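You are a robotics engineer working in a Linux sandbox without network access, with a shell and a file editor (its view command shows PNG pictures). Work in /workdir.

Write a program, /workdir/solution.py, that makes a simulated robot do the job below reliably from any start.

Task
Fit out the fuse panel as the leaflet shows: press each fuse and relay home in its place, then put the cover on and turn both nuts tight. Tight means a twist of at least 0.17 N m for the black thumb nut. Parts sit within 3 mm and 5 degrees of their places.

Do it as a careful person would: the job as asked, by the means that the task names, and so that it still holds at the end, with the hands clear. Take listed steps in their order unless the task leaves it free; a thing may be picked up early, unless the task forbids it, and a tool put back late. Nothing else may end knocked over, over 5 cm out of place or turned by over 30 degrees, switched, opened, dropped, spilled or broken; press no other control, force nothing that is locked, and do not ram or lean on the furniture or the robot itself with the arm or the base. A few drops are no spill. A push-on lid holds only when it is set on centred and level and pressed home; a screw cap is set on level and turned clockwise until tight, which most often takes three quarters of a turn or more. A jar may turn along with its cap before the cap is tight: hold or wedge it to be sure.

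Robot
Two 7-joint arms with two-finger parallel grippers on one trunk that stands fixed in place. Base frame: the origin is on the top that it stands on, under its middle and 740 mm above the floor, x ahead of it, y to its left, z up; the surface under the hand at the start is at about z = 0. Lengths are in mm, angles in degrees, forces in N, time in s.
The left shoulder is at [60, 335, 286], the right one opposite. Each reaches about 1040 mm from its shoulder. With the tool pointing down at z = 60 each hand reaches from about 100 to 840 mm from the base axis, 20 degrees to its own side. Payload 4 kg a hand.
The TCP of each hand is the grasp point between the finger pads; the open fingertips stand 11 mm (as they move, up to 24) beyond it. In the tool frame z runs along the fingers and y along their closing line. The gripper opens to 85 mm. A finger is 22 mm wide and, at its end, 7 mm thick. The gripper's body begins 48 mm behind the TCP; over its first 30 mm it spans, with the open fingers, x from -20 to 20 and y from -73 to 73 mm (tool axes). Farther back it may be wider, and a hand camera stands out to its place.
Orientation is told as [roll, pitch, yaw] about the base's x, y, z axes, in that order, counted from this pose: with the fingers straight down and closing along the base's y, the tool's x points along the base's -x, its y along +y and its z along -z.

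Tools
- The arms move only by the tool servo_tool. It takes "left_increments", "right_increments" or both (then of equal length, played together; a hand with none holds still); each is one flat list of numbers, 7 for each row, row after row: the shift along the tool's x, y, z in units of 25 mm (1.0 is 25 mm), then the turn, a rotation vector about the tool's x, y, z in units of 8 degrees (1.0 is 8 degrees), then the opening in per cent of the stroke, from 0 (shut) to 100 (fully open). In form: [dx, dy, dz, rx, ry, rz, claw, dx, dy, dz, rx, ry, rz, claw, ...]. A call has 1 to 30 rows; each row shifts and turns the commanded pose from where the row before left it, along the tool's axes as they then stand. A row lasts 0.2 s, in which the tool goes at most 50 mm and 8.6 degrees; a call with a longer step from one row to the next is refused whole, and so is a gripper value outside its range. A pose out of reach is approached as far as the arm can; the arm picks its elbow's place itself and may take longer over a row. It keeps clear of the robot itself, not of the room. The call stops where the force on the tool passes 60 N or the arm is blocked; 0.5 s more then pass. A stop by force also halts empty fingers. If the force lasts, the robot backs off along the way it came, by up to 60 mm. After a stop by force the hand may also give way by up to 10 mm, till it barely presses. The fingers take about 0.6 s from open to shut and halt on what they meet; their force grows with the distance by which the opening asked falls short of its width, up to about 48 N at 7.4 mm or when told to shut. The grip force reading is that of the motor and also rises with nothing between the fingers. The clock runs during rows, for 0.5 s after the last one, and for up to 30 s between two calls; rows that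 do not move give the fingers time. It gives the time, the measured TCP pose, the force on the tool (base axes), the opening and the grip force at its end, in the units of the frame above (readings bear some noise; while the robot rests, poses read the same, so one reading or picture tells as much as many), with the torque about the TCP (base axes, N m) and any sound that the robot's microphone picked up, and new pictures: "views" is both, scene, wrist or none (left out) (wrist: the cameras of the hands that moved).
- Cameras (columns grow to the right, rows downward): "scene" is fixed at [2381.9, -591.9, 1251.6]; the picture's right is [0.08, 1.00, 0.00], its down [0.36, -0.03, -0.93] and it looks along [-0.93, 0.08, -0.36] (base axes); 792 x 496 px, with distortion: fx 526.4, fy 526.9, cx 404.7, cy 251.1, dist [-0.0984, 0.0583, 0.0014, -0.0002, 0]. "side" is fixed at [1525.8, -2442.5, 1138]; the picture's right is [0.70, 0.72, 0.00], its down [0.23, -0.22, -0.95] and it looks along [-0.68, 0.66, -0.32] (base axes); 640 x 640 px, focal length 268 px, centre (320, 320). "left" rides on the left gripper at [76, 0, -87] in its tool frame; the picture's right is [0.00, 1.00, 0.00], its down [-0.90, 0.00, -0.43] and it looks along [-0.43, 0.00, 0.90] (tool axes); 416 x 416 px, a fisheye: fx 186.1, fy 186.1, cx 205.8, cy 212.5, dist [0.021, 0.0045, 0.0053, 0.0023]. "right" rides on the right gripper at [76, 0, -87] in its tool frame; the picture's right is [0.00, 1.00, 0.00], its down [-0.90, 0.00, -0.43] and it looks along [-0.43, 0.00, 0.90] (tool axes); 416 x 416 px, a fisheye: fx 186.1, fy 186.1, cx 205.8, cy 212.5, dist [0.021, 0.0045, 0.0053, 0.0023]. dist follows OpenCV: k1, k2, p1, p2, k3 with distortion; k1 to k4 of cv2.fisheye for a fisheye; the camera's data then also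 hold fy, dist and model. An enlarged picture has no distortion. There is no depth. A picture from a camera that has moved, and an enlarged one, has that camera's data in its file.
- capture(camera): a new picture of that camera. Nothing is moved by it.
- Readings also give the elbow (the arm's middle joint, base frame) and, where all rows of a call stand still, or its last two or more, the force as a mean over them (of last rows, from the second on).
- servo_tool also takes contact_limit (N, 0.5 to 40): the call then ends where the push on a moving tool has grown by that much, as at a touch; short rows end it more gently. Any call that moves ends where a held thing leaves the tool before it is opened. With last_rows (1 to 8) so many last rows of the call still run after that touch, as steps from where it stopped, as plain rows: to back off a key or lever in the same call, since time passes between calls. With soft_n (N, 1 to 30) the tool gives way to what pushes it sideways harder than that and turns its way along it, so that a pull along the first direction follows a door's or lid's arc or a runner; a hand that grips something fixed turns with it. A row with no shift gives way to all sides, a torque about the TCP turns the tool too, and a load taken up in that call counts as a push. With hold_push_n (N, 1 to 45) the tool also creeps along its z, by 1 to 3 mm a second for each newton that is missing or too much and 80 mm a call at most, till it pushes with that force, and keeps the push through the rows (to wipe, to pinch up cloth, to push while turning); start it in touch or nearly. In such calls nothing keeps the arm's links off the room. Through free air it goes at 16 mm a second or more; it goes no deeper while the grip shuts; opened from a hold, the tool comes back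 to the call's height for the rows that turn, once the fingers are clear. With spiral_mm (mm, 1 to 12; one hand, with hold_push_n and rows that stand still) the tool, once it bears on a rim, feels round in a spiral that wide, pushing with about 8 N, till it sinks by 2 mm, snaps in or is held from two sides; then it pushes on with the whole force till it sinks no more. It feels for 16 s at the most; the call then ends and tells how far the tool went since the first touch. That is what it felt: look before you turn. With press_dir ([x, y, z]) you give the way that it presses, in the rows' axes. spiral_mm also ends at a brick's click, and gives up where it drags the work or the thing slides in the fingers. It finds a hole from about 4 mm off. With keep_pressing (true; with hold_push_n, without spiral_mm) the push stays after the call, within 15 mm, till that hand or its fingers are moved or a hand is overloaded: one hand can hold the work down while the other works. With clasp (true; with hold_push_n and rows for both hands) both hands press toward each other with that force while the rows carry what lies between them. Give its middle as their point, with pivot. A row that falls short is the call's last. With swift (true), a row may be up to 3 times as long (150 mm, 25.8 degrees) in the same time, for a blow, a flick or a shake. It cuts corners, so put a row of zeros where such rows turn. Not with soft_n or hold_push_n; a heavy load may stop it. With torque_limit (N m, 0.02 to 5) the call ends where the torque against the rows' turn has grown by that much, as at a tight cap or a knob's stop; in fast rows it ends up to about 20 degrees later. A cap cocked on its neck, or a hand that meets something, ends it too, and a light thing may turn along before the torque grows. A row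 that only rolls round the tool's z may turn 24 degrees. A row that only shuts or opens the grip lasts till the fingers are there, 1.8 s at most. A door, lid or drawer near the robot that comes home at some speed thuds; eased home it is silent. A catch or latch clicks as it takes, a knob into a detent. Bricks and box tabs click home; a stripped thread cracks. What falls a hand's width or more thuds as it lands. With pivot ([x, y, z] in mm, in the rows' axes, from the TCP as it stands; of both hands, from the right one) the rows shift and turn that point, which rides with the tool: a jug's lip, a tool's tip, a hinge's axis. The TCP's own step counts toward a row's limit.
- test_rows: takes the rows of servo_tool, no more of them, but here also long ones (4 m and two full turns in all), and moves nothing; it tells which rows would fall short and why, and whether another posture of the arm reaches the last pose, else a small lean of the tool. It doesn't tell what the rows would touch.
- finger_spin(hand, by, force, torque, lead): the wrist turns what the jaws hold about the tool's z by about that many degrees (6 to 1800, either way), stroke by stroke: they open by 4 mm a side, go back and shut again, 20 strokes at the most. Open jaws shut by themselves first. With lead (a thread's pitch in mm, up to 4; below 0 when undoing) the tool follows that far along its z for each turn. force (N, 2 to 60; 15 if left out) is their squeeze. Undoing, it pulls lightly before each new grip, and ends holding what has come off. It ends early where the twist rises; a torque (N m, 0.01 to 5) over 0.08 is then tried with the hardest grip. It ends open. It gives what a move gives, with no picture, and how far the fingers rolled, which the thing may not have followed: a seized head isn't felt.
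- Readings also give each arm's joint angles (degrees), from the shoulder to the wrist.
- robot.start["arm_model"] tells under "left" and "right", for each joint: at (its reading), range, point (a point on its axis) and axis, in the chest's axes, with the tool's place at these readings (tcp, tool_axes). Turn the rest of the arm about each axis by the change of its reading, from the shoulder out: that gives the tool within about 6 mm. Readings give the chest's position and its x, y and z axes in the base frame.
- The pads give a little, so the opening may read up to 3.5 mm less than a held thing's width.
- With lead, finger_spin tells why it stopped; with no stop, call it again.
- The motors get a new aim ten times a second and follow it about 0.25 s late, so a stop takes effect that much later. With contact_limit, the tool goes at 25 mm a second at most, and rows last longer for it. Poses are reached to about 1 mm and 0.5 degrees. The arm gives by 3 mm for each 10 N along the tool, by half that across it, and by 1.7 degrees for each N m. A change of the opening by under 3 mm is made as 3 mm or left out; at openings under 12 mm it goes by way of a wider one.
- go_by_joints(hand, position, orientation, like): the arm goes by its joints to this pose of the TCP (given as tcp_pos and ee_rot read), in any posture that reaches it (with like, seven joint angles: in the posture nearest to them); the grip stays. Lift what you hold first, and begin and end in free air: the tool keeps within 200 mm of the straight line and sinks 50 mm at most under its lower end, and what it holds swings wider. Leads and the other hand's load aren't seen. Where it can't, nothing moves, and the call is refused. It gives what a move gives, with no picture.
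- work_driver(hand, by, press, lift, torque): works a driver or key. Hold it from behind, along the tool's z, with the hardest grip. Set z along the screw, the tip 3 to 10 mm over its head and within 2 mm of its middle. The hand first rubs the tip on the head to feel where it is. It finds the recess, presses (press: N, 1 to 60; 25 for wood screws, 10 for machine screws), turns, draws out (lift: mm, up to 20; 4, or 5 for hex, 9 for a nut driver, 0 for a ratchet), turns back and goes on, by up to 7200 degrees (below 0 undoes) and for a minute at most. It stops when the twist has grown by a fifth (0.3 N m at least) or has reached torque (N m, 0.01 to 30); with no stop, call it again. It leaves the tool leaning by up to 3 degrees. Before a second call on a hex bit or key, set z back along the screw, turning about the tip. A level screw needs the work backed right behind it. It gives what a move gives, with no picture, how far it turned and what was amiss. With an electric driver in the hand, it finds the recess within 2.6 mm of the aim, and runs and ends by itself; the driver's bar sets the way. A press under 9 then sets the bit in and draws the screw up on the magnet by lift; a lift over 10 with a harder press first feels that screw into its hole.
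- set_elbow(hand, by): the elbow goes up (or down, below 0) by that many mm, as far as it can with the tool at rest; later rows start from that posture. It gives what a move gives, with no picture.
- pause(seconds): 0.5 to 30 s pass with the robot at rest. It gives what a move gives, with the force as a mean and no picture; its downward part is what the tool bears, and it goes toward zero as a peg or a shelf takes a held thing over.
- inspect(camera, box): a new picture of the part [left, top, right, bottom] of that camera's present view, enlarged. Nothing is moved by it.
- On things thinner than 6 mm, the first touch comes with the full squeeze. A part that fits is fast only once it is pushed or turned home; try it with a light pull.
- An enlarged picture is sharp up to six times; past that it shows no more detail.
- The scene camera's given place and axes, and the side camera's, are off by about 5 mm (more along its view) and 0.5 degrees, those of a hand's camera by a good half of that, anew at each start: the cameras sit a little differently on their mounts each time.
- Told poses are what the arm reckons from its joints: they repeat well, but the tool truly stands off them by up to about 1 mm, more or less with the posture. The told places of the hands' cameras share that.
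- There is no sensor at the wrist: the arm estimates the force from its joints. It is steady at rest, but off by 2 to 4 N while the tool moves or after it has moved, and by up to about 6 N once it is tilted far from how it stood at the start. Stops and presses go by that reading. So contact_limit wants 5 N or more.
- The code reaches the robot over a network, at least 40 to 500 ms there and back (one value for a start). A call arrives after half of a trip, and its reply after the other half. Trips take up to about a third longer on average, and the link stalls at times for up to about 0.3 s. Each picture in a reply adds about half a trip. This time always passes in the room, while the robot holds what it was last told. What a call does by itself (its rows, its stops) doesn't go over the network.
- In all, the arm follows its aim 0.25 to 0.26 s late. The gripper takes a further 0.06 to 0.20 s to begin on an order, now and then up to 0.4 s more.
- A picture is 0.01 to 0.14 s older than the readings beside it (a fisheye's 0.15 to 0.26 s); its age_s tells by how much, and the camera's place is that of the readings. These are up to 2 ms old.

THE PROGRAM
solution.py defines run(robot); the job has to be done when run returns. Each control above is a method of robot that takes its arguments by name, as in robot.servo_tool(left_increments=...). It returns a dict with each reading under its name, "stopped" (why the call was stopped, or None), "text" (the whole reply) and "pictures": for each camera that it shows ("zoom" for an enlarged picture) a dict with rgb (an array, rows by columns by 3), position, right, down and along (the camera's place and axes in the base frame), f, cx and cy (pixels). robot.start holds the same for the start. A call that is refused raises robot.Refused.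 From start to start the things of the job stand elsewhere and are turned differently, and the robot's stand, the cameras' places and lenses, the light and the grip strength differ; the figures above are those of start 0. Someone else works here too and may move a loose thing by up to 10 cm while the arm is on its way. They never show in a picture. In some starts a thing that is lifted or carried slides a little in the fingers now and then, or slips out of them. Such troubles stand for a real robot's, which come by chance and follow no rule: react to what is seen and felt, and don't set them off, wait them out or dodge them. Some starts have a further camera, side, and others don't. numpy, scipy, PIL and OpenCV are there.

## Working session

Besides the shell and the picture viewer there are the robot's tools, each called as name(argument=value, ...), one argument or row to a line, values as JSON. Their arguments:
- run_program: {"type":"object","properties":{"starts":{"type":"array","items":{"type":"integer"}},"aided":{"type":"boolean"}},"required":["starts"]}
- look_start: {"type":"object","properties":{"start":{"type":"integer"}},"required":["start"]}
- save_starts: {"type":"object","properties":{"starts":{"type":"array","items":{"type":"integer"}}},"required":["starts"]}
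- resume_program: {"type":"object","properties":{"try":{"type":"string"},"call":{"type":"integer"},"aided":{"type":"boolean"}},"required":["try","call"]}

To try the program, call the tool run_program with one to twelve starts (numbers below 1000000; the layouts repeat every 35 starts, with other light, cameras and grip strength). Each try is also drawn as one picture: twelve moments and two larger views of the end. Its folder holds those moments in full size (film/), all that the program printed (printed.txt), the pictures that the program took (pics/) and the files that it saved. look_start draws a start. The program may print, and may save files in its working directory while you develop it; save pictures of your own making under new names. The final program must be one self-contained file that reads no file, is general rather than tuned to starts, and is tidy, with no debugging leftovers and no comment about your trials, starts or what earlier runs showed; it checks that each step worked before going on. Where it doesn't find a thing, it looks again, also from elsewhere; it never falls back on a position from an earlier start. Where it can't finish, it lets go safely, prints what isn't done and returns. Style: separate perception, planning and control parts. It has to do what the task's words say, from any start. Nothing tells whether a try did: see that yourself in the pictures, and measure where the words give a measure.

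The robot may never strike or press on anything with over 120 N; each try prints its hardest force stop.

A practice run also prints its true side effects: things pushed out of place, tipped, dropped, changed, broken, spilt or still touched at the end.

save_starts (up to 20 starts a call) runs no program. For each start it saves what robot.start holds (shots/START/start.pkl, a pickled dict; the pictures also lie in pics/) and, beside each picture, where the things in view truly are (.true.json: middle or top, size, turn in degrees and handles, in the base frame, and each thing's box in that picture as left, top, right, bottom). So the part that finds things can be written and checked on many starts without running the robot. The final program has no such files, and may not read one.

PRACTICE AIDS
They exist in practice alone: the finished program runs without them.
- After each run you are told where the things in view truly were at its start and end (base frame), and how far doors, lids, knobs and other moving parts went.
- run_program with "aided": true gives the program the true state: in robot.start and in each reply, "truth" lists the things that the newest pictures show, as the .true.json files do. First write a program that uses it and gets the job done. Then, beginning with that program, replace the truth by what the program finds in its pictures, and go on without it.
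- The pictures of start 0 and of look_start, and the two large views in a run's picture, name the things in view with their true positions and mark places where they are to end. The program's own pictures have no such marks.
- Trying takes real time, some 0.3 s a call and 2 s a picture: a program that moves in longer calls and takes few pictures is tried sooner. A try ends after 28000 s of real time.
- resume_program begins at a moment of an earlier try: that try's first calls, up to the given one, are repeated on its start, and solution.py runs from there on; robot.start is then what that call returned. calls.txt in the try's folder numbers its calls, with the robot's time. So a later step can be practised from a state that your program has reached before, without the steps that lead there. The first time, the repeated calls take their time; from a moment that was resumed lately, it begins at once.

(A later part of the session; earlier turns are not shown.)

```bash
cd /workdir; cat dev/src/f_job.py
```

```text
# ======================================================================================
# Control: the steps of the job
# ======================================================================================

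SURE = 0.4  # the score from which a measurement is believed
HOVER = 60.0
PERCH = 66.0  # how high the tops are on which a fallen thing may come to lie
ATTEMPTS = 6
THREAD = 6.0  # how far a nut goes down from meeting the thread to being tight
PITCH = 1.0
STROKE = 56.0
TORQUE = 0.25  # N m


class Job:
    def __init__(self, robot):
        self.arms = self.right, self.left = Arm(robot, "right"), Arm(robot, "left")
        self.scene = Scene()
        self.surveys = 0
        self.doubted = np.eye(4)  # where a thing last seemed to be gone; if it is found there again, it is not
        self.upsets = 0  # the setbacks since both hands were last free and clear
        self.pending = None  # the step that is left to do on a thing that is in its seat, but not yet fast
        self.put_off = {}  # such steps, by their seats, while other seats are worked on

    def other(self, arm):
        return self.left if arm is self.right else self.right

    # ---- Getting about

    def postures(self, arm, path, opening, load=NOTHING):
        """Postures that touch nothing, from which the arm can take the tool along the path."""
        other = self.other(arm).chain
        obstacles = np.vstack([self.scene.obstacles(), other.body(other.home(), 0, NOTHING)])
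        return [posture for posture in arm.chain.postures(path)
                if clearance(arm.chain.body(posture, opening, load)[None], obstacles, MARGIN)[0] >= MARGIN]

    def reach(self, arm, path):
        """Go to the beginning of a path. Returns whether there was a free way."""
        other, opening = self.other(arm), max(arm.opening, arm.width)
        obstacles = np.vstack([self.scene.obstacles(), other.chain.body(other.joints, other.width, other.load)])
        for posture in self.postures(arm, path, opening, arm.load)[:3]:
            if way := find_way(arm.chain, arm.joints, posture, opening, arm.load, obstacles, arm.trail):
                for via in way[:-1]:
                    arm.swing_to(arm.chain.forward(via)[0], via)
                arm.swing_to(path[0], posture)
                return True
        return False

    def travel(self, arm, paths):
        """Go to the beginning of the first of the paths that can be reached. Returns its number."""
        for number, path in enumerate(paths[:60]):
            if self.reach(arm, path):
                return number
        raise Setback(f"no free way for the {arm.side} arm")

    def approach(self, arm, path, opening):
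        """Take an empty hand, opened so wide, to the beginning of a path. Returns whether that is possible."""
        if not self.postures(arm, path, opening):
            return False
        self.use(arm).open(opening)
        return self.reach(arm, path)

    def park(self, arm):
        homes = [arm.chain.forward(arm.chain.home(roll))[0] for roll in (np.clip(arm.joints[6], -120, 120), 0, 90)]
        if apart(arm.T, homes[0])[0] > 20:
            self.travel(arm, [[home] for home in homes])

    def use(self, arm):
        self.park(self.other(arm))
        return arm

    # ---- Looking

    def vantages(self, arm, targets, offset):
        options = vantages(arm.chain, arm.T, np.atleast_2d(targets), offset, self.scene.obstacles())
        return list(itertools.islice(options, 60))

    def watcher(self, targets, offsets, swap=False):
        """The arm whose camera is to look at the targets from the offsets: by preference the one on their side."""
        def drawbacks(arm):
            awkward = [next((cost for T, cost in self.vantages(arm, targets, offset)
                             if self.postures(arm, [T], FULL_OPENING)), 2000) for offset in offsets]
            far = arm.sign * (np.atleast_2d(targets)[:, 1].mean() - self.scene.panel[1, 3] - 10) < 0
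            return np.mean(awkward) + 10 * max(arm.grey.max() - 225, 0) + far * (-300 if swap else 50)

        return self.use(min(self.arms, key=drawbacks))

    def go_to_see(self, arm, targets, offset):
        self.travel(arm, [[T] for T, _ in self.vantages(arm, targets, offset)])
        if not arm.hold and arm.width < FULL_OPENING - 5:
            arm.open(FULL_OPENING)

    def calibrate(self, arm):
        """Find the panel, and from it where this arm's camera sits on its mount."""
        if self.use(arm).calibrated:
            return
        for about in np.array([(530, -60, 0), (640, -60, 0), (420, -60, 0), (530, 50, 0), (530, -170, 0)], float):
            self.go_to_see(arm, about, (-50, 60 * arm.sign, 320))
            for radius in (210, 130):
                panel, score = find_panel(arm.look(about, radius), about)
                about = panel[:3, 3] * (X + Y)
            if score < 0.3:
                continue
            panel, views = at_height(panel, 0), []
            inward = unit((arm.chain.shoulder - panel[:3, 3]) * (X + Y))
            for yaw, height, back in ((0, 190, 20), (0, 100, 0), (90, 120, 60), (180, 110, 90), (270, 120, 60)):
                spots = panel[:3, 3] + height * Z + np.outer([back, back + 30], inward)
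                self.travel(arm, pose(spots, tool_axes(yaw * arm.sign))[:, None])
                views.append(arm.look(panel[:3, 3] + SOCKET_HEIGHT * Z, 88))
            mount, panel, misfit = calibrate(views, panel)
            if misfit < 0.6:
                if self.scene.panel is None:
                    self.scene.panel = panel
                arm.mount, arm.base, arm.calibrated = mount, self.scene.panel @ inverse(panel), True
                arm.T, arm.aim = arm.base @ arm.T, arm.base @ arm.aim
                return
        raise Setback("the fuse panel is not to be seen")

    def find_leaflet(self):
        for swap in (False, True):
            middle, offsets = np.array([500, self.scene.panel[1, 3] + 230, 0]), grid([70, -110], [-190], [330])
            arm, views = self.watcher(middle, offsets, swap), []
            for offset in offsets:
                self.go_to_see(arm, middle, offset)
                views += [arm.look(middle + x * X, 150) for x in (-220, 0, 200)]
            self.scene.leaflet = find_leaflet(views, self.scene.panel)
            if self.scene.leaflet is not None:
                return

    def scan(self, arm, tiles, offset, height, before):
        """Note the things that lie round the given points, in place of those that were sighted there before."""
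        scene, sighted, cover = self.scene, [], LEAFLET[-2]
        self.go_to_see(arm, tiles, offset)
        for tile in tiles:
            view = arm.look(tile, 100)
            points = scene.floor(view, height)
            sighted += [thing for kind in LEAFLET if scene.wanted(kind) and kind is not cover
                        for thing in spot(view, kind, points)]
        if scene.wanted(cover) and all(thing.score < cover.sure for thing in scene.loose(cover)):
            view = arm.look(tiles.mean(0) + 70 * X, 280)
            sighted += spot_cover(view, cover, scene.floor(view, 1))
        scene.renew(lambda thing: thing in before and thing.kind is not cover
                    and np.abs(tiles - thing.T[:3, 3])[:, :2].max(1).min() < 65, sighted)

    def look_round(self, point):
        """Search the surroundings of a point, where something may have moved or fallen."""
        tiles = np.clip(point, (110, -330, 0), (850, 180, 0)) + grid([-70, 70], [-70, 70], [10])
        self.scan(self.watcher(tiles, [300 * Z]), tiles, 300 * Z, PERCH, self.scene.sighted)

    def survey(self):
        """Look the whole table over for the things that are still wanted, each time from elsewhere."""
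        aside = 70 * min(self.surveys, 1) * turn(Z, 135 * self.surveys) @ X
        height, before = PERCH if self.surveys else 10, self.scene.sighted
        self.surveys += 1
        for y, rows in ((70, (20, 160, 300)), (-190, (-110, -250, -380))):
            arm = self.watcher(np.array([500, y, 0]), [290 * Z])
            for columns in ((90, 230), (370, 510), (650, 790, 930)):
                self.scan(arm, grid(columns, rows, [10]), aside + (0, y - rows[1], 290), height, before)

    def examine(self, thing, tries):
        """Look at a sighted thing closely, from three sides. Returns it as it is, if it is there."""
        target, radius = thing.T[:3, 3], thing.kind.form.radius + 18
        offsets = (125 + 0.7 * radius) * (Z - 0.45 * turn(Z, 40 * tries + np.array([0, 120, 240])) @ X)
        arm, views = self.watcher(target, offsets, swap=tries % 3 == 2), []
        for offset in offsets:
            self.go_to_see(arm, target, offset)
            views.append(arm.look(target, radius))
        seen = locate(thing, views)
        believed = bool(seen.score > thing.kind.sure)
        self.scene.renew(lambda old: old is thing or believed and apart(old.T, seen.T)[0] < 19, believed * [seen])
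        return seen if seen in self.scene.sighted else None

    def find(self, kind, passed_over):
        """A loose thing of the kind, measured closely; those passed over come last."""
        def tries(thing):
            return sum(length((thing.T - T)[:3, 3]) < 20 for T in passed_over)

        for _ in range(3):
            for _ in range(self.scene.wanted(kind) + 2):
                if not self.scene.loose(kind):
                    break
                thing = min(self.scene.loose(kind), key=lambda thing: tries(thing) + 9 * (thing.score < kind.sure))
                passed_over.append(thing.T)
                likely = thing.score > kind.sure
                thing.score *= 0.8  # so that a sighting which cannot be examined makes way for others
                if seen := self.examine(thing, tries(thing) - 1):
                    return seen
                if likely:
                    self.look_round(thing.T[:3, 3])
            self.survey()
        raise Setback(f"no {kind.name} is to be seen")

    def check_hold(self, arm, slack, sure=0.2):
        """Measure how the thing sits between the jaws; if it is not within the slack, it may have slid."""
        kind, T = arm.hold.kind, arm.T @ arm.hold.T
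        if kind.form is COVER:
            ear = max(place(T, [(-110, 0, 55), (110, 0, 55)]), key=lambda point: point @ arm.T[:3, 0])
            views = [arm.look(ear, 150), arm.look(ear, 35)]
        else:
            views = [arm.look(T[:3, 3], kind.form.radius + 6)]
        seen, score = refine(kind.form.shape, kind.colour, T, views, slack, arm.T[:3, :3])
        if arm.hold.passable or kind.form is COVER:  # seen from its head, a part could seem to have tilted
            slid, slid_score = refine(kind.form.shape, kind.colour, T, views, np.maximum(slack, [5, 0, 5, 0, 12, 0]),
                                      arm.T[:3, :3])
            if slid_score > score + 0.1:
                seen, score = slid, slid_score
        if score > sure:
            arm.hold.T = inverse(arm.T) @ seen

    # ---- Getting hold of things

    def drag(self, thing):
        """Draw a thing to where the fingers have room round it."""
        options = drags(thing, [arm.chain for arm in self.arms], self.scene.obstacles(thing))
        for number, start, end in itertools.islice(options, 200):
            arm = self.arms[number]
            if self.approach(arm, [start @ pose(-HOVER * Z), start, end], 0):
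                break
        else:
            raise Setback(f"the fingers cannot get at the {thing.kind.name}")
        shift = (end - start)[:3, 3]
        arm.settle(shifted(start, 8 * Z), fingertip(0) * Z, tolerance=1)
        arm.feel(-16 * Z, 6)
        arm.rub(shift, 6)
        self.scene.renew(lambda old: old is thing, [Thing(thing.kind, shifted(thing.T, shift))])
        arm.move(shifted(arm.aim, 10 * Z))
        arm.move(arm.aim @ pose(-HOVER * Z))

    def pick(self, thing, seat):
        """Pick a thing up and return the arm that has it. Without room for the fingers, only move it."""
        def detour(number, hold):
            arm = self.arms[number]
            direct = hold.upright and arm.serves(seat) or hold.passable and self.other(arm).serves(seat)
            far = arm.sign * (self.scene.panel[1, 3] + 10 - thing.T[1, 3])
            awkward = 5 * (not hold.upright and not hold.passable) + 6 * (hold.T[2, 2] < -0.75)
            if form is NUT:  # it is righted by quarter turns: from its back onto its rim, and from there onto its boss
                awkward += 12 * (hold.T[2, 2] < 0.45) + 25 * (not hold.layable)
            return 7 * (not direct) + awkward + np.clip(far / 50, 0, 3)

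        form = thing.kind.form
        options = grasps(thing, [arm.chain for arm in self.arms], self.scene.obstacles(thing), detour)
        for number, T, opening, hold in itertools.islice(options, 60):
            arm = self.arms[number]
            if self.approach(arm, [T @ pose(-HOVER * Z), T, shifted(T, HOVER * Z)], max(opening, 40)):
                break
        else:
            return self.drag(thing)
        view = arm.look(thing.T[:3, 3], form.radius + 10)
        seen, score = refine(form.shape, thing.kind.colour, thing.T, [view], [1.5, 1.5, 0.1, 0.1, 0.1, 0.5])
        if score > 0.15:
            T = shifted(T, (seen - thing.T)[:3, 3])
        elif not arm.dazzled and apart(thing.T, self.doubted)[0] > 4:
            self.doubted = thing.T
            raise Setback(f"the {thing.kind.name} is no longer where it was")
        depth = fingertip(opening) - place(hold.boxes[0], cuboid(1, 1, 1))[:, 2].min() + 4
        arm.opening = opening
        arm.settle(T @ pose(-depth * Z), fingertip(opening) * Z, tolerance=(opening - hold.width) / 10)
        if arm.feel(depth * T[:3, 2], 8, step=4) and apart(arm.T, T)[0] > 3.5:
            raise Setback(f"the fingers met something beside the {thing.kind.name}")
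        hold.T = shifted(hold.T, (inverse(arm.T) @ T)[:3, 3] * (X + Z))
        arm.shut(hold, 0.55 * hold.width, opening - 1)
        if arm.feel(HOVER / 2 * Z, 25, 5):
            arm.open(opening)
            raise Setback(f"the {thing.kind.name} is stuck")
        self.scene.take(thing)
        arm.feel(HOVER / 2 * Z, 25, 5)
        return arm

    def set_down(self, arm):
        """Lay the held thing on a free spot, from where it can be taken in a better way."""
        hold = arm.hold
        chains = [other.chain for other in self.arms] if hold.kind.form in PLUGS else [self.right.chain]
        spots = set_downs(hold, arm.T, arm.chain, chains, self.scene.obstacles())
        paths = np.stack([shifted(spots, HOVER * Z), spots, spots @ pose(-HOVER * Z)], 1)
        goal = spots[self.travel(self.use(arm), paths)]
        for _ in range(2):  # a jolt in the joints can pass for a touch
            if (height := (arm.T - goal)[2, 3]) > 10:
                arm.feel(-(height + 8) * Z, 6, step=4)
        self.scene.renew(lambda old: False, [Thing(hold.kind, arm.T @ hold.T)])
        arm.open(arm.width + (6 if hold.width < 15 else 14))
        arm.move(arm.aim @ pose(-HOVER * Z))

    def hand_over(self, giver, seat):
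        """Pass the held part to the other hand, which takes it by its head. Returns whether it could."""
        taker, form = self.other(giver), giver.hold.kind.form
        stations = grid([420, 490], [self.scene.panel[1, 3] - 130], [90, 140])
        for giving, taking, hold in handovers(giver.hold, giver.sign, stations):
            giver_path, taker_path = [giving, giving @ pose(-100 * Z)], [taking @ pose(-120 * Z), taking]
            if (self.postures(giver, giver_path, giver.width) and self.postures(taker, taker_path, hold.width)
                    and any(self.postures(taker, path, hold.width) for path in self.descents(hold, seat))):
                break
        else:
            return False
        self.travel(giver, [giver_path])
        before = giver.hold.T
        self.check_hold(giver, [2, 0.2, 1.5, 3 if form is FLASHER else 0.5, 4, 1])
        if giver.hold.T[2, 2] > 0.32:
            return False
        square = pose(giver.hold.T[:3, 3], swing(before[:3, 2], giver.hold.T[:3, 2]) @ before[:3, :3])
        taking = giver.T @ square @ inverse(hold.T)
        self.travel(taker, [[taking @ pose(-120 * Z), taking]])
        taker.opening = hold.width + 16
        taker.move(taking @ pose(-26 * Z))
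        if taker.feel(26 * taking[:3, 2], 9, step=4) and apart(taker.T, taking)[0] > 4:
            raise Setback("the hands met at the hand-over")
        hold.T = inverse(taker.T) @ giver.T @ giver.hold.T
        hold.T[1, 3] = 0
        taker.shut(hold, hold.width - 3.5, hold.width + 1.5)
        giver.open(giver.hold.width + 12)
        giver.move(giver.aim @ pose(-45 * Z))
        T = taker.T @ hold.T
        seen, score = refine(form.shape, "any", T, [giver.look(T[:3, 3], 36)],
                             [1.5, 1.5, 1.5, 0.5, 5, 8 if form is FLASHER else 0.5], taker.T[:3, :3])
        if score > SURE:
            hold.T = inverse(taker.T) @ seen
            hold.T[1, 3] = 0
        giver.move(giver.aim @ pose(-55 * Z))
        self.park(giver)
        return True

    def fetch(self, kind, seat, passed_over):
        """Get a thing of the kind into a hand that can take it to the seat. Returns that arm."""
        for _ in range(5):
            arm = self.pick(self.find(kind, passed_over), seat)
            if not arm:
                continue
            if arm.hold.upright and arm.serves(seat):
                return arm
            if arm.hold.passable and self.other(arm).serves(seat) and self.hand_over(arm, seat):
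                return self.other(arm)
            self.set_down(arm)
        raise Setback(f"no good hold on the {kind.name}")

    # ---- Fitting

    def descents(self, hold, seat):
        """The tool's paths from above the seat into it; best first."""
        tools = seatings(hold, seat, self.scene.fixed()) @ inverse(hold.T)
        twists = [tools @ pose(R=turn(Z, angle)) for angle in (-70, 70) if hold.kind.form is NUT]
        return np.stack([shifted(tools, HOVER * Z), tools, *twists], 1)

    def offer(self, arm, seat):
        """Hold the thing just over its seat, as this hand's camera sees both. Returns the seat as seen."""
        hold, form = arm.hold, arm.hold.kind.form
        paths = self.descents(hold, seat)
        seat = paths[self.travel(arm, paths), 1] @ hold.T
        if form.socket:
            view = arm.look(place(seat, form.socket.corners).mean(0), 30)
            seen, score = refine(form.socket, None, seat, [view], [1.5, 1.5, 0.05, 0.05, 0.05, 0.1])
            if score > SURE:
                seat = shifted(seat, (seen - seat)[:3, 3])
        self.check_hold(arm, [1.5, 0.3, 1.5, 0.5, 1, 0.5])
        arm.settle(shifted(seat, (form.stroke + 4) * Z) @ inverse(hold.T), place(hold.boxes[-1], [X + Z, Z - X]))
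        return seat

    def note_done(self, arm, kind, seat):
        """Note that a thing is fast in its seat, and lift the hand off it."""
        self.scene.seated.append(Thing(kind, seat))
        self.pending = None
        if arm.hold:
            arm.open(arm.hold.width + (20 if kind.form is COVER else 5))
        arm.move(shifted(arm.T, HOVER * Z))

    def plug_in(self, arm, seat):
        """Press the held fuse or relay into its seat. It is home when it snaps in."""
        hold, form = arm.hold, arm.hold.kind.form
        for _ in range(2):
            seat = self.offer(arm, seat)
            arm.feel(-(form.stroke + 12) * Z, 10)
            if arm.proud(seat) > form.stroke - 2.5:
                arm.feel_round(4, 12)
            if arm.proud(seat) < form.stroke - 1:
                arm.press(15 if form is FLASHER else 36)  # pushed hard, a round can would tilt between the pads
            if arm.snapped:
                return self.note_done(arm, hold.kind, seat)
            if arm.proud(seat) < form.stroke - 3:
                self.pending = partial(self.press_home, arm, hold, seat)
                arm.open(hold.width + 5)
                return arm.move(shifted(arm.T, HOVER * Z))
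            arm.feel(HOVER * Z, 40, 5)
        raise Setback(f"the {hold.kind.name} did not go into its seat")

    def press_home(self, arm, hold, seat):
        """Press on the head of a part in its seat with the shut fingers. If it jams, draw it out again."""
        form, grip = hold.kind.form, seat @ inverse(hold.T)
        on_head = pose(seat[:3, 3] + (bulk(form.boxes[0])[2] + fingertip(0)) * Z, upright(grip[:3, :3]))
        self.use(arm).open(0)
        self.travel(arm, [[shifted(on_head, HOVER / 2 * Z), on_head]])
        arm.settle(shifted(on_head, (form.stroke + 4) * Z), fingertip(0) * Z)
        if not arm.feel(-(form.stroke + 12) * Z, 8) and (arm.T - on_head)[2, 3] < -4:
            self.pending = None
            raise Setback(f"the {hold.kind.name} has fallen from its seat")
        if arm.press(50, rocking=3) or (arm.T - on_head)[2, 3] < 1.5:
            return self.note_done(arm, hold.kind, seat)
        grip = shifted(grip, (arm.T - on_head)[2, 3] * Z)
        arm.move(shifted(grip, HOVER * Z))
        arm.open(hold.width + 7)
        arm.feel(-HOVER * Z, 8, step=4)
        arm.shut(hold, hold.width - 3.5, hold.width + 1.5)
        if arm.feel(HOVER * Z, 40, 5):
            arm.open(hold.width + 5)
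        else:
            self.pending = None
        raise Setback(f"the {hold.kind.name} jammed in its seat")

    def put_cover(self, arm, seat):
        """Lower the cover with its ears over the studs."""
        for _ in range(3):
            seat = self.offer(arm, seat)
            arm.feel(-(COVER.stroke + 14) * Z, 8)
            if arm.proud(seat) > 2.5:
                arm.feel_round(3, 12)
                arm.feel(-(COVER.stroke + 12) * Z, 12)
            if arm.proud(seat) < 2.5:
                return self.note_done(arm, arm.hold.kind, seat)
            arm.feel(HOVER * Z, 40, 5)
        raise Setback("the cover did not go over the studs")

    def put_nut(self, arm, seat):
        """Slip the held nut over the tip of its stud."""
        for _ in range(3):
            stud = self.offer(arm, seat)
            arm.feel(-(NUT.stroke + 6) * Z, 6)
            if arm.proud(stud) > THREAD + 1.5:
                arm.feel_round(3, 8)
            self.check_hold(arm, [1, 0.3, 3, 0.5, 3, 0.5], SURE)
            if -3 < arm.proud(stud) - THREAD < 2:
                self.pending = partial(self.tighten, arm, arm.hold.kind, pose(stud[:3, 3], upright(arm.T[:3, :3])))
                return arm.open(arm.width + 8)
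            arm.feel(HOVER * Z, 40, 5)
        raise Setback("the thumb nut did not go over its stud")

    def tighten(self, arm, kind, seat):
        """Turn the nut on the stud in strokes so short that the fingers clear the cover, until it is tight."""
        def measure(height):
            view = arm.look(seat[:3, 3], 26)
            seen, score = refine(NUT.shape, "black", shifted(seat, height * Z), [view], [0.2, 0.2, 2, 0.5, 0.5, 0.1])
            return (seen - seat)[2, 3] if score > 0.2 else height

        grip = seat @ pose((NUT.hold - fingertip(NUT.pinches[0].width)) * Z, turn(Z, -STROKE / 2))
        height, firm, returning = THREAD, 0, apart(arm.T, grip)[0] > 20
        if returning:
            self.use(arm).open(NUT.pinches[0].width + 10)
            self.travel(arm, [[shifted(grip, HOVER * Z), grip, grip @ pose(R=turn(Z, STROKE))]])
            height = measure(THREAD / 2)
        for stroke in range(int(2 * THREAD / PITCH * 360 / STROKE)):
            arm.settle(shifted(grip, height * Z), fingertip(0) * Z, tolerance=0.8)
            if stroke % 8 == 7 or firm:
                height = measure(height)
            if firm == 2:
                break
            arm.call(arm.robot.finger_spin, hand=arm.side, by=STROKE, torque=TORQUE, lead=PITCH)
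            arm.aim = arm.T
            if "nothing" in arm.text:
                if returning and not stroke:
                    self.pending = None
                raise Setback("the jaws found no thumb nut on the stud")
            firm = firm + 1 if "rose to the torque" in arm.text else 0
            height = max(height - PITCH * STROKE / 360, 0)
        if firm < 2 or height > 2.5:
            raise Setback("the thumb nut did not come tight")
        self.note_done(arm, kind, seat)

    # ---- The whole job

    def recover(self):
        """Get both hands free and clear after a setback, and see what has changed under them."""
        trouble = [arm.T[:3, 3] for arm in self.arms if arm.T[2, 3] < 250]
        for arm in sorted(self.arms, key=lambda arm: bool(arm.hold)):
            arm.aim = arm.T
            if arm.hold and self.upsets < 3:
                self.set_down(arm)
            elif arm.hold or self.upsets == 1 and arm.T[2, 3] < 170:
                if arm.hold:
                    arm.feel(-arm.T[2, 3] * Z, 8, step=4)
                arm.open(arm.width + 6)
                arm.feel(-HOVER * arm.T[:3, 2], 30, 5)
        if trouble and self.surveys:
            with suppress(Setback):
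                self.look_round(trouble[-1])

    def persist(self, step):
        """Try a step again after each setback, but not for ever. Returns whether it worked."""
        for _ in range(ATTEMPTS):
            try:
                if self.upsets:
                    self.recover()
                self.upsets = 0
                step()
                return True
            except Setback as setback:
                self.upsets += 1
                print(f"Setback: {setback}.")
        return False

    def make_room(self, space):
        """Move away the loose nuts that lie in or near a space."""
        self.look_round(self.scene.panel[:3, 3])
        for tries in range(ATTEMPTS):
            nuts = [nut for nut in self.scene.loose(LEAFLET[-1]) if clearance(nut.boxes[None], space, 20)[0] < 20]
            if nuts and (nut := self.examine(nuts[0], tries)) and (arm := self.pick(nut, self.scene.panel)):
                self.set_down(arm)

    def fit(self, kind, seat):
        """Put a thing of the kind in its seat."""
        def step():
            if not self.pending and self.scene.wanted(kind) == wanted:
                put(self.fetch(kind, seat, passed_over), seat)
            if self.pending:
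                self.pending()

        put = {COVER: self.put_cover, NUT: self.put_nut}.get(kind.form, self.plug_in)
        wanted, passed_over, self.pending = self.scene.wanted(kind), [], self.put_off.get(seat.tobytes())
        if kind.form is COVER:
            self.persist(partial(self.make_room, seat @ COVER.boxes))
        self.persist(step)
        self.put_off[seat.tobytes()] = self.pending

    def prepare(self):
        for arm in self.arms:
            arm.move(at_height(arm.T, 345))
        for arm in self.arms:
            self.calibrate(arm)
        self.find_leaflet()
        self.survey()

    def work(self):
        """Fit the relays and fuses, then the cover, then the nuts; what fails gets a second turn within its stage."""
        for stage in (PLUGS, [COVER], [NUT]):
            kinds = [kind for kind in LEAFLET if kind.form in stage]
            for kind in 2 * kinds:
                for seat in self.scene.vacant(kind):
                    self.fit(kind, seat)
            if any(map(self.scene.wanted, kinds)):
                return

    def withdraw(self):
        for arm in self.arms:
            self.park(arm)


def run(robot):
    job = Job(robot)
    if job.persist(job.prepare):
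        job.work()
    job.persist(job.withdraw)
    missing = [f"{count} x {kind.name}" for kind in LEAFLET if (count := job.scene.wanted(kind))]
    print("Not done: " + ", ".join(missing) if missing else "The panel is fitted out, covered and screwed tight.")
```

```bash
cd /workdir; cat dev/src/d_plan.py
```

```text
# ======================================================================================
# Planning: reach, clearance, viewpoints and grasps
# ======================================================================================

FULL_OPENING = 85.0
CAMERA = np.array([76.0, 0.0, -87.0])
MARGIN = 10.0  # the gap that a travelling arm keeps
NOTHING = np.zeros((0, 4, 4))
WRIST = np.array([0.0, 0.0, -310.0])
TUCKED = [14, 0, 86, 0, 80]  # joints 2 to 6 with the hand high and pointing down
PALM = np.array([box(22, 76, (-115, -62)), box(46, 50, (-350, -65)), box((-66, 0), 28, (-185, -100)),
                 box((0, 110), 25, (-150, -80))])
FINGER = np.array([box(11, (0, 7), (-38, 0)), box(7.5, (0, 11), (-22, -6)), box(8, (0, 13.5), (-42, -22)),
                   box(20, (0, 36), (-62, -41)), box(20, (0, 45), (-85, -62))])


def fingertip(opening):
    """How far the fingertips stand beyond the TCP; they swing on links."""
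    return np.sqrt(57.15**2 - (np.asarray(opening) / 2 - 5.4) ** 2) - 32.85


def hand_boxes(T, opening):
    """The hand as a row of boxes, for each of a stack of tool poses."""
    opening = np.broadcast_to(opening, len(T))
    finger = pose(np.outer(opening / 2, Y) + np.outer(fingertip(opening), Z))[:, None] @ FINGER
    return np.concatenate([T[:, None] @ PALM, T[:, None] @ finger, T[:, None] @ spins(2)[1] @ finger], 1)


class Chain:
    """The joints of one arm."""

    def __init__(self, model, chest):
        self.rest = np.array(model["at"], float)
        self.low, self.high = np.array(model["range"], float).T
        self.points = place(chest, model["point"])
        self.axes = unit(np.array(model["axis"], float) @ chest[:3, :3].T)
        self.tool = chest @ pose(model["tcp"], rotation(rotvec(np.transpose(model["tool_axes"]))))
        self.shoulder = self.points[1]

    def forward(self, joints):
        """The tool's pose, and a point and the direction of each joint's axis."""
        R, p, points, axes = np.eye(3), np.zeros(3), [], []
        for point, axis, own in zip(self.points, self.axes, turn(self.axes, joints - self.rest)):
            points.append(R @ point + p)
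            axes.append(R @ axis)
            R = R @ own
            p = points[-1] - R @ point
        return pose(p, R) @ self.tool, np.array(points), np.array(axes)

    def solve(self, joints, goal, aside=0 * Z, offset=0.0):
        """The joint angles near the given ones that reach the goal, with the elbow at an offset along aside."""
        for _ in range(12):
            tool, points, axes = self.forward(joints)
            error = np.r_[difference(goal, tool) * [1, 1, 1, 5, 5, 5], offset - (points[3] - self.shoulder) @ aside]
            if length(error) < 0.5:
                return joints
            elbow = np.radians(np.cross(axes, points[3] - points)) @ aside * (np.arange(7) < 3)
            J = np.vstack([np.radians(np.cross(axes, tool[:3, 3] - points)).T, 5 * axes.T, elbow])
            step = J.T @ np.linalg.solve(J @ J.T + 0.05 * np.eye(7), error)
            joints = joints + step / max(length(step) / 40, 1)
        return None

    def can_follow(self, joints, path):
        """Whether the tool can go on from a posture through the poses."""
        for goal in path:
            joints = self.solve(joints, goal)
            if joints is None or self.room(joints).min() < 4:
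                return False
        return True

    def facing(self, T):
        """The level direction from the shoulder to the wrist, and the first joint's angle for it."""
        outward = unit((place(T, WRIST) - self.shoulder) * (X + Y))
        return outward, self.axes[0, 2] * heading(outward)

    def postures(self, path):
        """Joint angles in which to begin a path; first those with the elbow up and room to move."""
        outward, swivel = self.facing(path[0])
        seed = np.array([swivel, 30, 0, 80, 0, 70, 0])
        tool, _, axes = self.forward(seed)
        seed[6] = difference(path[0], tool)[3:] @ axes[6]
        found = []
        for offset in (0, 70, 140, 210, -70, -140):
            joints = self.solve(seed, path[0], np.sign(self.shoulder[1]) * np.cross(Z, outward), offset)
            if joints is not None:
                joints = (joints + 180) % 360 - 180
                if self.can_follow(joints, path):
                    found.append((np.sum(1 / self.room(joints)) + abs(offset - 10) / 9000, joints))
        return [joints for _, joints in sorted(found, key=lambda option: option[0])]

    def retreats(self, joints):
        """Postures near the given one in which the hand is farther from the table."""
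        T = self.forward(joints)[0]
        raised = [self.solve(joints, goal) for goal in (T @ pose(-90 * Z), shifted(T, 50 * Z), shifted(T, 140 * Z))]
        tucked = [np.r_[swivel, TUCKED, joints[6]] for swivel in (self.facing(T)[1], 40 * np.sign(self.shoulder[1]))]
        return [posture for posture in raised + tucked if posture is not None and self.room(posture).min() > 2]

    def home(self, roll=0):
        """The posture in which the arm is out of the other's way."""
        return np.r_[-8, TUCKED, roll]

    def room(self, joints):
        return np.minimum(joints - self.low, self.high - joints)

    def stretch(self, T):
        return length(place(T, WRIST) - self.shoulder)

    def reaches(self, T):
        return (self.stretch(T) > 285) & (self.stretch(T) < 724)

    def discomfort(self, T):
        """How far the wrist is outside the space in which the arm moves with ease."""
        bearing = angle_between((place(T, WRIST) - self.shoulder) * (X + Y), X)
        return np.maximum(self.stretch(T) - 680, 0) + 6 * np.maximum(bearing - 65, 0)

    def body(self, joints, opening, load):
        """Boxes round the arm, the hand and the load, which is given in the tool's frame."""
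        tool, points, _ = self.forward(joints)
        links = [pose(a, swing(Z, b - a)) @ box(48, 48, (-30, length(b - a) + 30))
                 for a, b in (points[[1, 3]], points[[3, 5]])]
        return np.vstack([links, hand_boxes(tool[None], opening)[0], tool @ load])


@dataclass
class Scene:
    """What is known of the table."""
    panel: np.ndarray = None
    leaflet: np.ndarray = None
    sighted: list = field(default_factory=list)  # loose things, false sightings among them; best first
    seated: list = field(default_factory=list)

    def vacant(self, kind):
        return [seat for seat in self.panel @ kind.seats if all(apart(seat, thing.T)[0] > 12 for thing in self.seated)]

    def wanted(self, kind):
        return len(kind.seats) - sum(thing.kind is kind for thing in self.seated)

    def loose(self, kind):
        return [thing for thing in self.sighted if thing.kind is kind][:self.wanted(kind)]

    def hood(self):
        """A box round the space under the cover, once that is on."""
        return np.vstack([NOTHING, *(thing.T @ HOOD for thing in self.seated if thing.kind.form is COVER)])

    def renew(self, outdated, sighted=()):
        """Forget the sightings that are outdated and add new ones, but none in a seat or under the cover."""
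        def loose(thing):
            studs = [] if thing.kind.form is FUSE else self.panel @ STUDS @ pose(18 * Z)
            covered = np.any(np.abs(place(inverse(self.hood()), thing.T[None, :3, 3])).max(-1) < 1)
            return not covered and all(length((thing.T - T)[:3, 3] * (1, 1, 0.6)) > 13
                                       for T in (*studs, *(other.T for other in self.seated)))

        self.sighted = distinct([*itertools.filterfalse(outdated, self.sighted), *filter(loose, sighted)])

    def take(self, thing):
        """Forget a thing that has been picked up, and with it the spare sightings of its kind."""
        others = [other for other in self.loose(thing.kind) if other is not thing]
        self.renew(lambda old: old.kind is thing.kind and old not in others)

    def fixed(self):
        """Boxes round all that stays where it is; the table comes first."""
        boxes = [TABLE[None], TRUNK, *(thing.boxes for thing in self.seated)]
        if self.panel is not None:
            boxes.append(self.panel @ FIXTURES)
        if self.leaflet is not None:
            boxes.append(self.leaflet @ EASEL)
        return np.vstack(boxes)

    def obstacles(self, without=None):
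        return np.vstack([self.fixed(), *(thing.boxes for kind in LEAFLET for thing in self.loose(kind)
                                          if thing is not without)])

    def floor(self, view, height):
        """The points in view, of the table and of what stands on it up to a height, where a loose thing may lie."""
        points = grid(np.arange(-48, 1100, 6), np.arange(-440, 400, 6), [0])
        points[:, 2] = floor_under(points, np.vstack([self.panel @ FIXTURES, self.hood(), TRUNK]))
        points = points[(points[:, 2] < height) & view.pixels(points)[2]]
        for screen in (*MOUNTS, *(NOTHING if self.leaflet is None else self.leaflet @ EASEL)):
            points = points[~hidden(points + 8 * Y, view.T[:3, 3], screen)]
        return points


def find_way(chain, joints, goal, opening, load, obstacles, trail):
    """Postures that lead to the goal posture without touching anything and well above the table; none if it fails.

    The trail holds the postures by which the arm came, and by which it may have to go back.
    """
    def gaps(track):
        return clearance(np.array([chain.body(posture, opening, load) for posture in track]), obstacles, MARGIN)

    @cache
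    def free(a, b):
        count = int(np.abs(nodes[b] - nodes[a]) @ [0.4, 0.4, 0.15, 0.3, 0.15, 0.15, 0.06]) + 2
        easing = 3 * np.arange(count) - 1
        needed = np.minimum(ends.get(a, np.inf) + easing, ends.get(b, np.inf) + easing[::-1])
        return np.all(gaps(np.linspace(nodes[a], nodes[b], count)) >= np.minimum(needed, MARGIN))

    obstacles = np.vstack([obstacles, shifted(TABLE, 30 * Z)[None]])
    nodes = np.array([joints, goal, *chain.retreats(joints), *chain.retreats(goal), *trail])
    ends = dict(enumerate(gaps(nodes[:2])))
    costs = 20 + np.abs(nodes[:, None] - nodes).max(-1)
    while (previous := dijkstra(costs, indices=0, return_predecessors=True)[1])[1] >= 0:
        way = [1]
        while way[0]:
            way.insert(0, previous[way[0]])
        blocked = next((leg for leg in zip(way, way[1:]) if not free(*leg)), None)
        if not blocked:
            return list(nodes[way[1:]])
        costs[blocked] = np.inf
    return []


def vantages(chain, now, targets, offset, obstacles):
    """Tool poses that give the camera a free view of the targets from about the offset, and their costs; best first."""
    target = targets.mean(0)
    outward = unit((target - chain.shoulder) * (X + Y))
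    across = np.cross(outward, Z)
    yaw_now = heading(-upright(now[:3, :3])[:, 0])
    back, aside, lean, yaw = grid(np.arange(-120, 480, 40), np.arange(-100, 101, 50), np.arange(-20, 61, 20),
                                  [yaw_now, 0, 90, 180, 270]).T
    R = turn(across, lean) @ turn(Z, yaw) @ DOWN
    eyes = target + offset - np.outer(back, outward) + np.outer(aside, across)
    T = pose(eyes - R @ CAMERA, R)
    x, y, z = np.einsum("kni,nij->jkn", targets[:, None] - eyes, R)
    usable = np.all((np.abs(x) < 0.5 * z) & (np.abs(y) < z), 0) & chain.reaches(T)
    cost = (np.hypot(back, aside) + 0.6 * np.abs(lean) + 0.15 * np.abs((yaw - yaw_now + 180) % 360 - 180)
            + 30 * np.mean((x < -0.3 * z) | (np.abs(y) > 0.8 * z), 0))
    order = np.flatnonzero(usable)[np.argsort(cost[usable])]
    for some in np.array_split(order, len(order) // 100 + 1):
        sight = eyes[some] - target
        beams = pose(target + 0.65 * sight, swing(Z, sight) * (1 + np.outer(0.35 * length(sight), Z))[:, None])
        free = ((clearance(hand_boxes(T[some], FULL_OPENING), obstacles, 15) >= 15)
                & (clearance(beams[:, None], obstacles, 5) >= 5))
        yield from zip(T[some[free]], cost[some[free]])


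@dataclass(eq=False)
class Hold:
    """A thing between the jaws: its kind, its pose in the tool's frame, and the opening that it leaves."""
    kind: Kind
    T: np.ndarray
    width: float
    square: bool = True  # whether the pads lie flat on it

    @property
    def boxes(self):
        return self.T @ self.kind.form.boxes

    @property
    def upright(self):
        """Whether it can go into its seat as it is held."""
        return self.square and self.T[2, 2] > (0.95 if self.kind.form in PLUGS else 0.99)

    @property
    def underside(self):
        """The direction, in the tool's frame, of the side on which it can best be put down."""
        form = self.kind.form
        stands = form is COVER or form is NUT and self.T[2, 2] > 0.3
        faces = [Z] if stands else spins({FUSE: 2, RELAY: 4}.get(form, 36))[:, :3, 1]
        return max(faces @ self.T[:3, :3].T, key=lambda face: face[2])

    @property
    def layable(self):
        """Whether the hand and its camera clear the table with that side down."""
        return self.underside[2] > 0.45 and self.underside[0] < 0.6

    @property
    def endwise(self):
        """Whether one pad bears on the tips of its contacts."""
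        return self.kind.form in PLUGS and abs(self.T[1, 2]) > 0.9

    @property
    def sideways(self):
        """Whether it points so far aside that a second hand at its head clears this one and its camera."""
        across, _, along = self.T[:3, 2]
        return abs(across) > 0.82 and along < 0.24 + 0.05 * across

    @property
    def passable(self):
        """Whether the other hand can reach its head, with one finger between those that hold it."""
        return self.square and self.sideways and self.width > 23 and self.kind.form in PLUGS


def grasps(thing, chains, obstacles, detour):
    """Ways to pick the thing up, best first: the arm's number, the tool's pose, the opening and the hold.

    detour(number, hold) is the cost of getting from such a hold to the thing's seat.
    """
    flip, lean, skew = grid([-1, 1], [0, -15, 15, -30, 30, -45, 45, -58, 58, -70, 70], range(9)).T
    skew = np.vstack([np.outer([0, 15, -15, 30, -30, 42, -42], Z), 12 * X, -12 * X])[skew.astype(int)]
    depths = [-9, -6, -4, -2, -1, -0.3, 1, 1.7, 2.4, 3.2, 4.8, 6.5, 9]
    offsets = grid(np.arange(-9, 10, 3), [-1.5, 0, 1.5], depths, [7, 3.5, 2])
    tips, margin = offsets[:, :3], offsets[:, 3]
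    corners = place(thing.boxes, cuboid(1, 1, 1)).reshape(-1, 3)
    attitudes, costs = [], []
    for pinch in thing.kind.form.pinches:
        frame = thing.T @ pinch.frame
        middle, across = frame[:3, 3], frame[:3, 1]
        if abs(across[2]) > 0.75:
            continue
        z = turn(across, lean) @ unit(across[2] * across - Z)
        y = np.outer(flip, across)
        for square, twist in zip(np.stack([np.cross(y, z), y, z], -1), skew):
            R = square @ rotation(twist)
            u, _, w = (pinch.contacts @ frame[:3, :3].T @ square).T
            depth = tips[:, 2:] - w - pinch.width / 2 * np.radians(abs(twist[0]))
            covered = np.mean(np.clip(depth / 3, 0, 1) * np.clip((12 - np.abs(u - tips[:, :1])) / 3, 0, 1), 1)
            span = max(pinch.width, 2 * np.abs((corners - middle) @ R[:, 1]).max() * twist.any())
            squares_up = abs(twist[2]) < 20 and not (twist[0] and thing.kind.form is NUT)
            hold = Hold(thing.kind, inverse(pose(middle, square)) @ thing.T, pinch.width, squares_up)
            cost = (np.where(covered > pinch.share, 10 * (1 - covered), np.inf) + np.abs(tips) @ [0.2, 0.3, 0.1]
                    + (angle_between(R[:, 2], -Z) / 20) ** 2 + length(twist) / 5 + (7 - margin) / 7)
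            for number, chain in enumerate(chains):
                if chain.reaches(pose(middle - 15 * R[:, 2], R)):
                    attitudes.append((number, pose(middle, R), span, hold))
                    costs.append(np.where(span + 2 * margin <= FULL_OPENING, cost + detour(number, hold), np.inf))
    if not attitudes:
        return
    numbers, frames, spans, holds = zip(*attitudes)
    frames, spans, widths = np.array(frames), np.array(spans), np.array([hold.width for hold in holds])
    costs = np.ravel(costs)
    order = np.argsort(costs)[:min(np.isfinite(costs).sum(), 150000)]
    near = obstacles[clearance(obstacles[:, None], pose(thing.T[:3, 3])[None], 350) < 350]
    waiting, given = [], set()
    for first in range(0, len(order), 600):
        batch = order[first:first + 600]
        i, j = np.divmod(batch, len(offsets))
        T = frames[i] @ pose(tips[j] - np.outer(fingertip(widths[i]), Z))
        opening = spans[i] + 2 * margin[j]
        free = np.flatnonzero(clearance(hand_boxes(T, widths[i]), near, 0.7) >= 0.7)
        room = clearance(hand_boxes(shifted(T[free], 2 * Z), opening[free]), np.vstack([near, thing.boxes]), 3)
        waiting += [(costs[batch[k]] + 1.5 * (3 - gap) ** 2, i[k], j[k], T[k], opening[k])
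                    for k, gap in zip(free, room) if gap > 0.2]
        waiting.sort(key=lambda option: option[0], reverse=True)
        while waiting and (waiting[-1][0] <= costs[batch[-1]] or batch[-1] == order[-1]):
            _, i, j, T, opening = waiting.pop()
            if i not in given:
                given.add(i)
                held = shifted(holds[i].T, fingertip(widths[i]) * Z - tips[j] * (X + Z))
                yield numbers[i], T, opening, Hold(thing.kind, held, widths[i], holds[i].square)


def drags(thing, chains, obstacles):
    """Ways to draw a thing into the open with the shut fingers on its top: the arm's number and two tool poses."""
    form, middle = thing.kind.form, thing.T[:3, 3]
    shifts = np.vstack([reach * spins(24)[:, :3, 0] for reach in (20, 35, 50, 70, 90, 120)])
    stages = np.linspace(0, 1, 17)[:, None, None] * shifts
    room = clearance(shifted(thing.boxes, stages.reshape(-1, 1, 3) + 1.5 * Z), obstacles[1:], 30).reshape(17, -1)
    squeeze = np.maximum(min(room[0, 0], 0) - room, 0)
    remoteness = np.min([chain.discomfort(pose(middle + shifts + 20 * Z, DOWN)) for chain in chains], 0)
    cost = length(shifts) / 7 - room[-1] + 3 * squeeze.max(0) + 4 * squeeze.mean(0) + remoteness / 6

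    lean, bearing, yaw = grid([0, 15, 30, 42, 55], np.arange(0, 360, 30), np.arange(0, 360, 30))[132:].T
    R = turn(turn(Z, bearing) @ X, lean) @ turn(Z, yaw) @ DOWN
    tips = place(pose(R=R), cuboid(11, 7, [fingertip(0)]))
    weights = np.exp(tips[..., 2].min(1, keepdims=True) - tips[..., 2])
    touch = np.c_[np.einsum("nk,nki->ni", weights / weights.sum(1)[:, None], tips)[:, :2], tips[..., 2].min(1)]
    top = {FLASHER: 15 * Z, COVER: -60 * X - 9 * Z}.get(form, Z / np.abs(inverse(thing.boxes[0])[:3, 2]).max())
    T = pose(middle + top - touch, R)
    for shift in shifts[np.argsort(cost)[:8]]:
        gap = np.min([clearance(hand_boxes(shifted(T, share * shift), 0), obstacles, 4)
                      for share in np.linspace(0, 1, 7)], 0)
        for i in np.argsort(lean / 10 - gap):
            for number, chain in enumerate(chains):
                if gap[i] > 0.5 and chain.reaches(T[i]):
                    yield number, T[i], shifted(T[i], shift)


def set_downs(hold, now, chain, chains, obstacles):
    """Tool poses that lay the held thing on a free spot of the table; best first."""
    form, down = hold.kind.form, hold.underside
    if form is FUSE and hold.width < 15:
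        down = turn(X, 28) @ Z  # where the hand cannot lay it flat, it is left to tip over the rest of the way
    elif down[2] < 0.3:
        down = turn(Y, -55) @ Z
    lying = spins(12) @ pose(R=turn(X, 180) @ swing(down, Z) @ hold.T[:3, :3])
    height = -place(lying[0] @ form.boxes, cuboid(1, 1, 1))[..., 2].min()
    spots = grid(np.arange(240, 760, 40), np.arange(-320, 160, 20), [height])
    poses = shifted(lying, spots[:, None]).reshape(-1, 4, 4)
    tools = poses @ inverse(hold.T)
    above = pose(poses[:, :3, 3] + 80 * Z, DOWN)
    cost = (length(tools[:, :3, 3] - now[:3, 3]) + angle_between(tools[:, :3, 0], now[:3, 0]) / 2
            + 2 * chain.discomfort(tools) + sum(10 * np.maximum(other.stretch(above) - 640, 0) for other in chains))
    if form is NUT:  # on its rim it is best taken from the robot's side, with its boss pointing away
        cost -= 80 * np.minimum(poses[:, 0, 2], 0.5)
    usable = chain.reaches(tools) & (clearance(poses[:, None] @ form.boxes, obstacles[1:], 28) >= 28)
    tools = tools[usable][np.argsort(cost[usable])][:400]
    return tools[clearance(hand_boxes(tools, min(hold.width + 12, FULL_OPENING)), obstacles[1:], 8) >= 8]


def handovers(hold, side, stations):
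    """Ways to pass a part on: the giver's pose, the taker's pose and the taker's hold. side: the giver's, in y."""
    form = hold.kind.form
    across = unit(np.cross(Z, hold.T[1, :3]))
    pinch = max(form.pinches, key=lambda pinch: abs(pinch.frame[:3, 1] @ across))
    if form in (FUSE, RELAY):
        across = pinch.frame[:3, 1]
    aims = [unit(side * Y - Z), unit(-side * Y - Z)]
    R = Rotation.align_vectors(aims, [hold.T[:3, 2], Z])[0].as_matrix()
    for station in stations:
        giver = pose(station - R @ hold.T[:3, 3], R)
        for y in (across, -across):
            grip = pose((form.hold - fingertip(pinch.width)) * Z, np.c_[np.cross(y, Z), y, Z])
            yield giver, giver @ hold.T @ grip, Hold(hold.kind, inverse(grip), pinch.width)


def seatings(hold, seat, obstacles):
    """The headings of a seat at which the fingers have room to let go; most room first, else its own heading."""
    seats = seat @ spins(hold.kind.form.ways)
    if hold.kind.form is NUT:  # any heading fits, so it is the hand that takes the seat's
        seats = seat @ spins(2) @ pose(R=swing(hold.T[:3, 2], Z) @ hold.T[:3, :3])
    room = clearance(hand_boxes(shifted(seats @ inverse(hold.T), 4 * Z), hold.width + 4), obstacles, 4)
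    return seats[np.argsort(0.3 * np.arange(len(seats)) - room)[:np.sum(room > 0.5)]]
```

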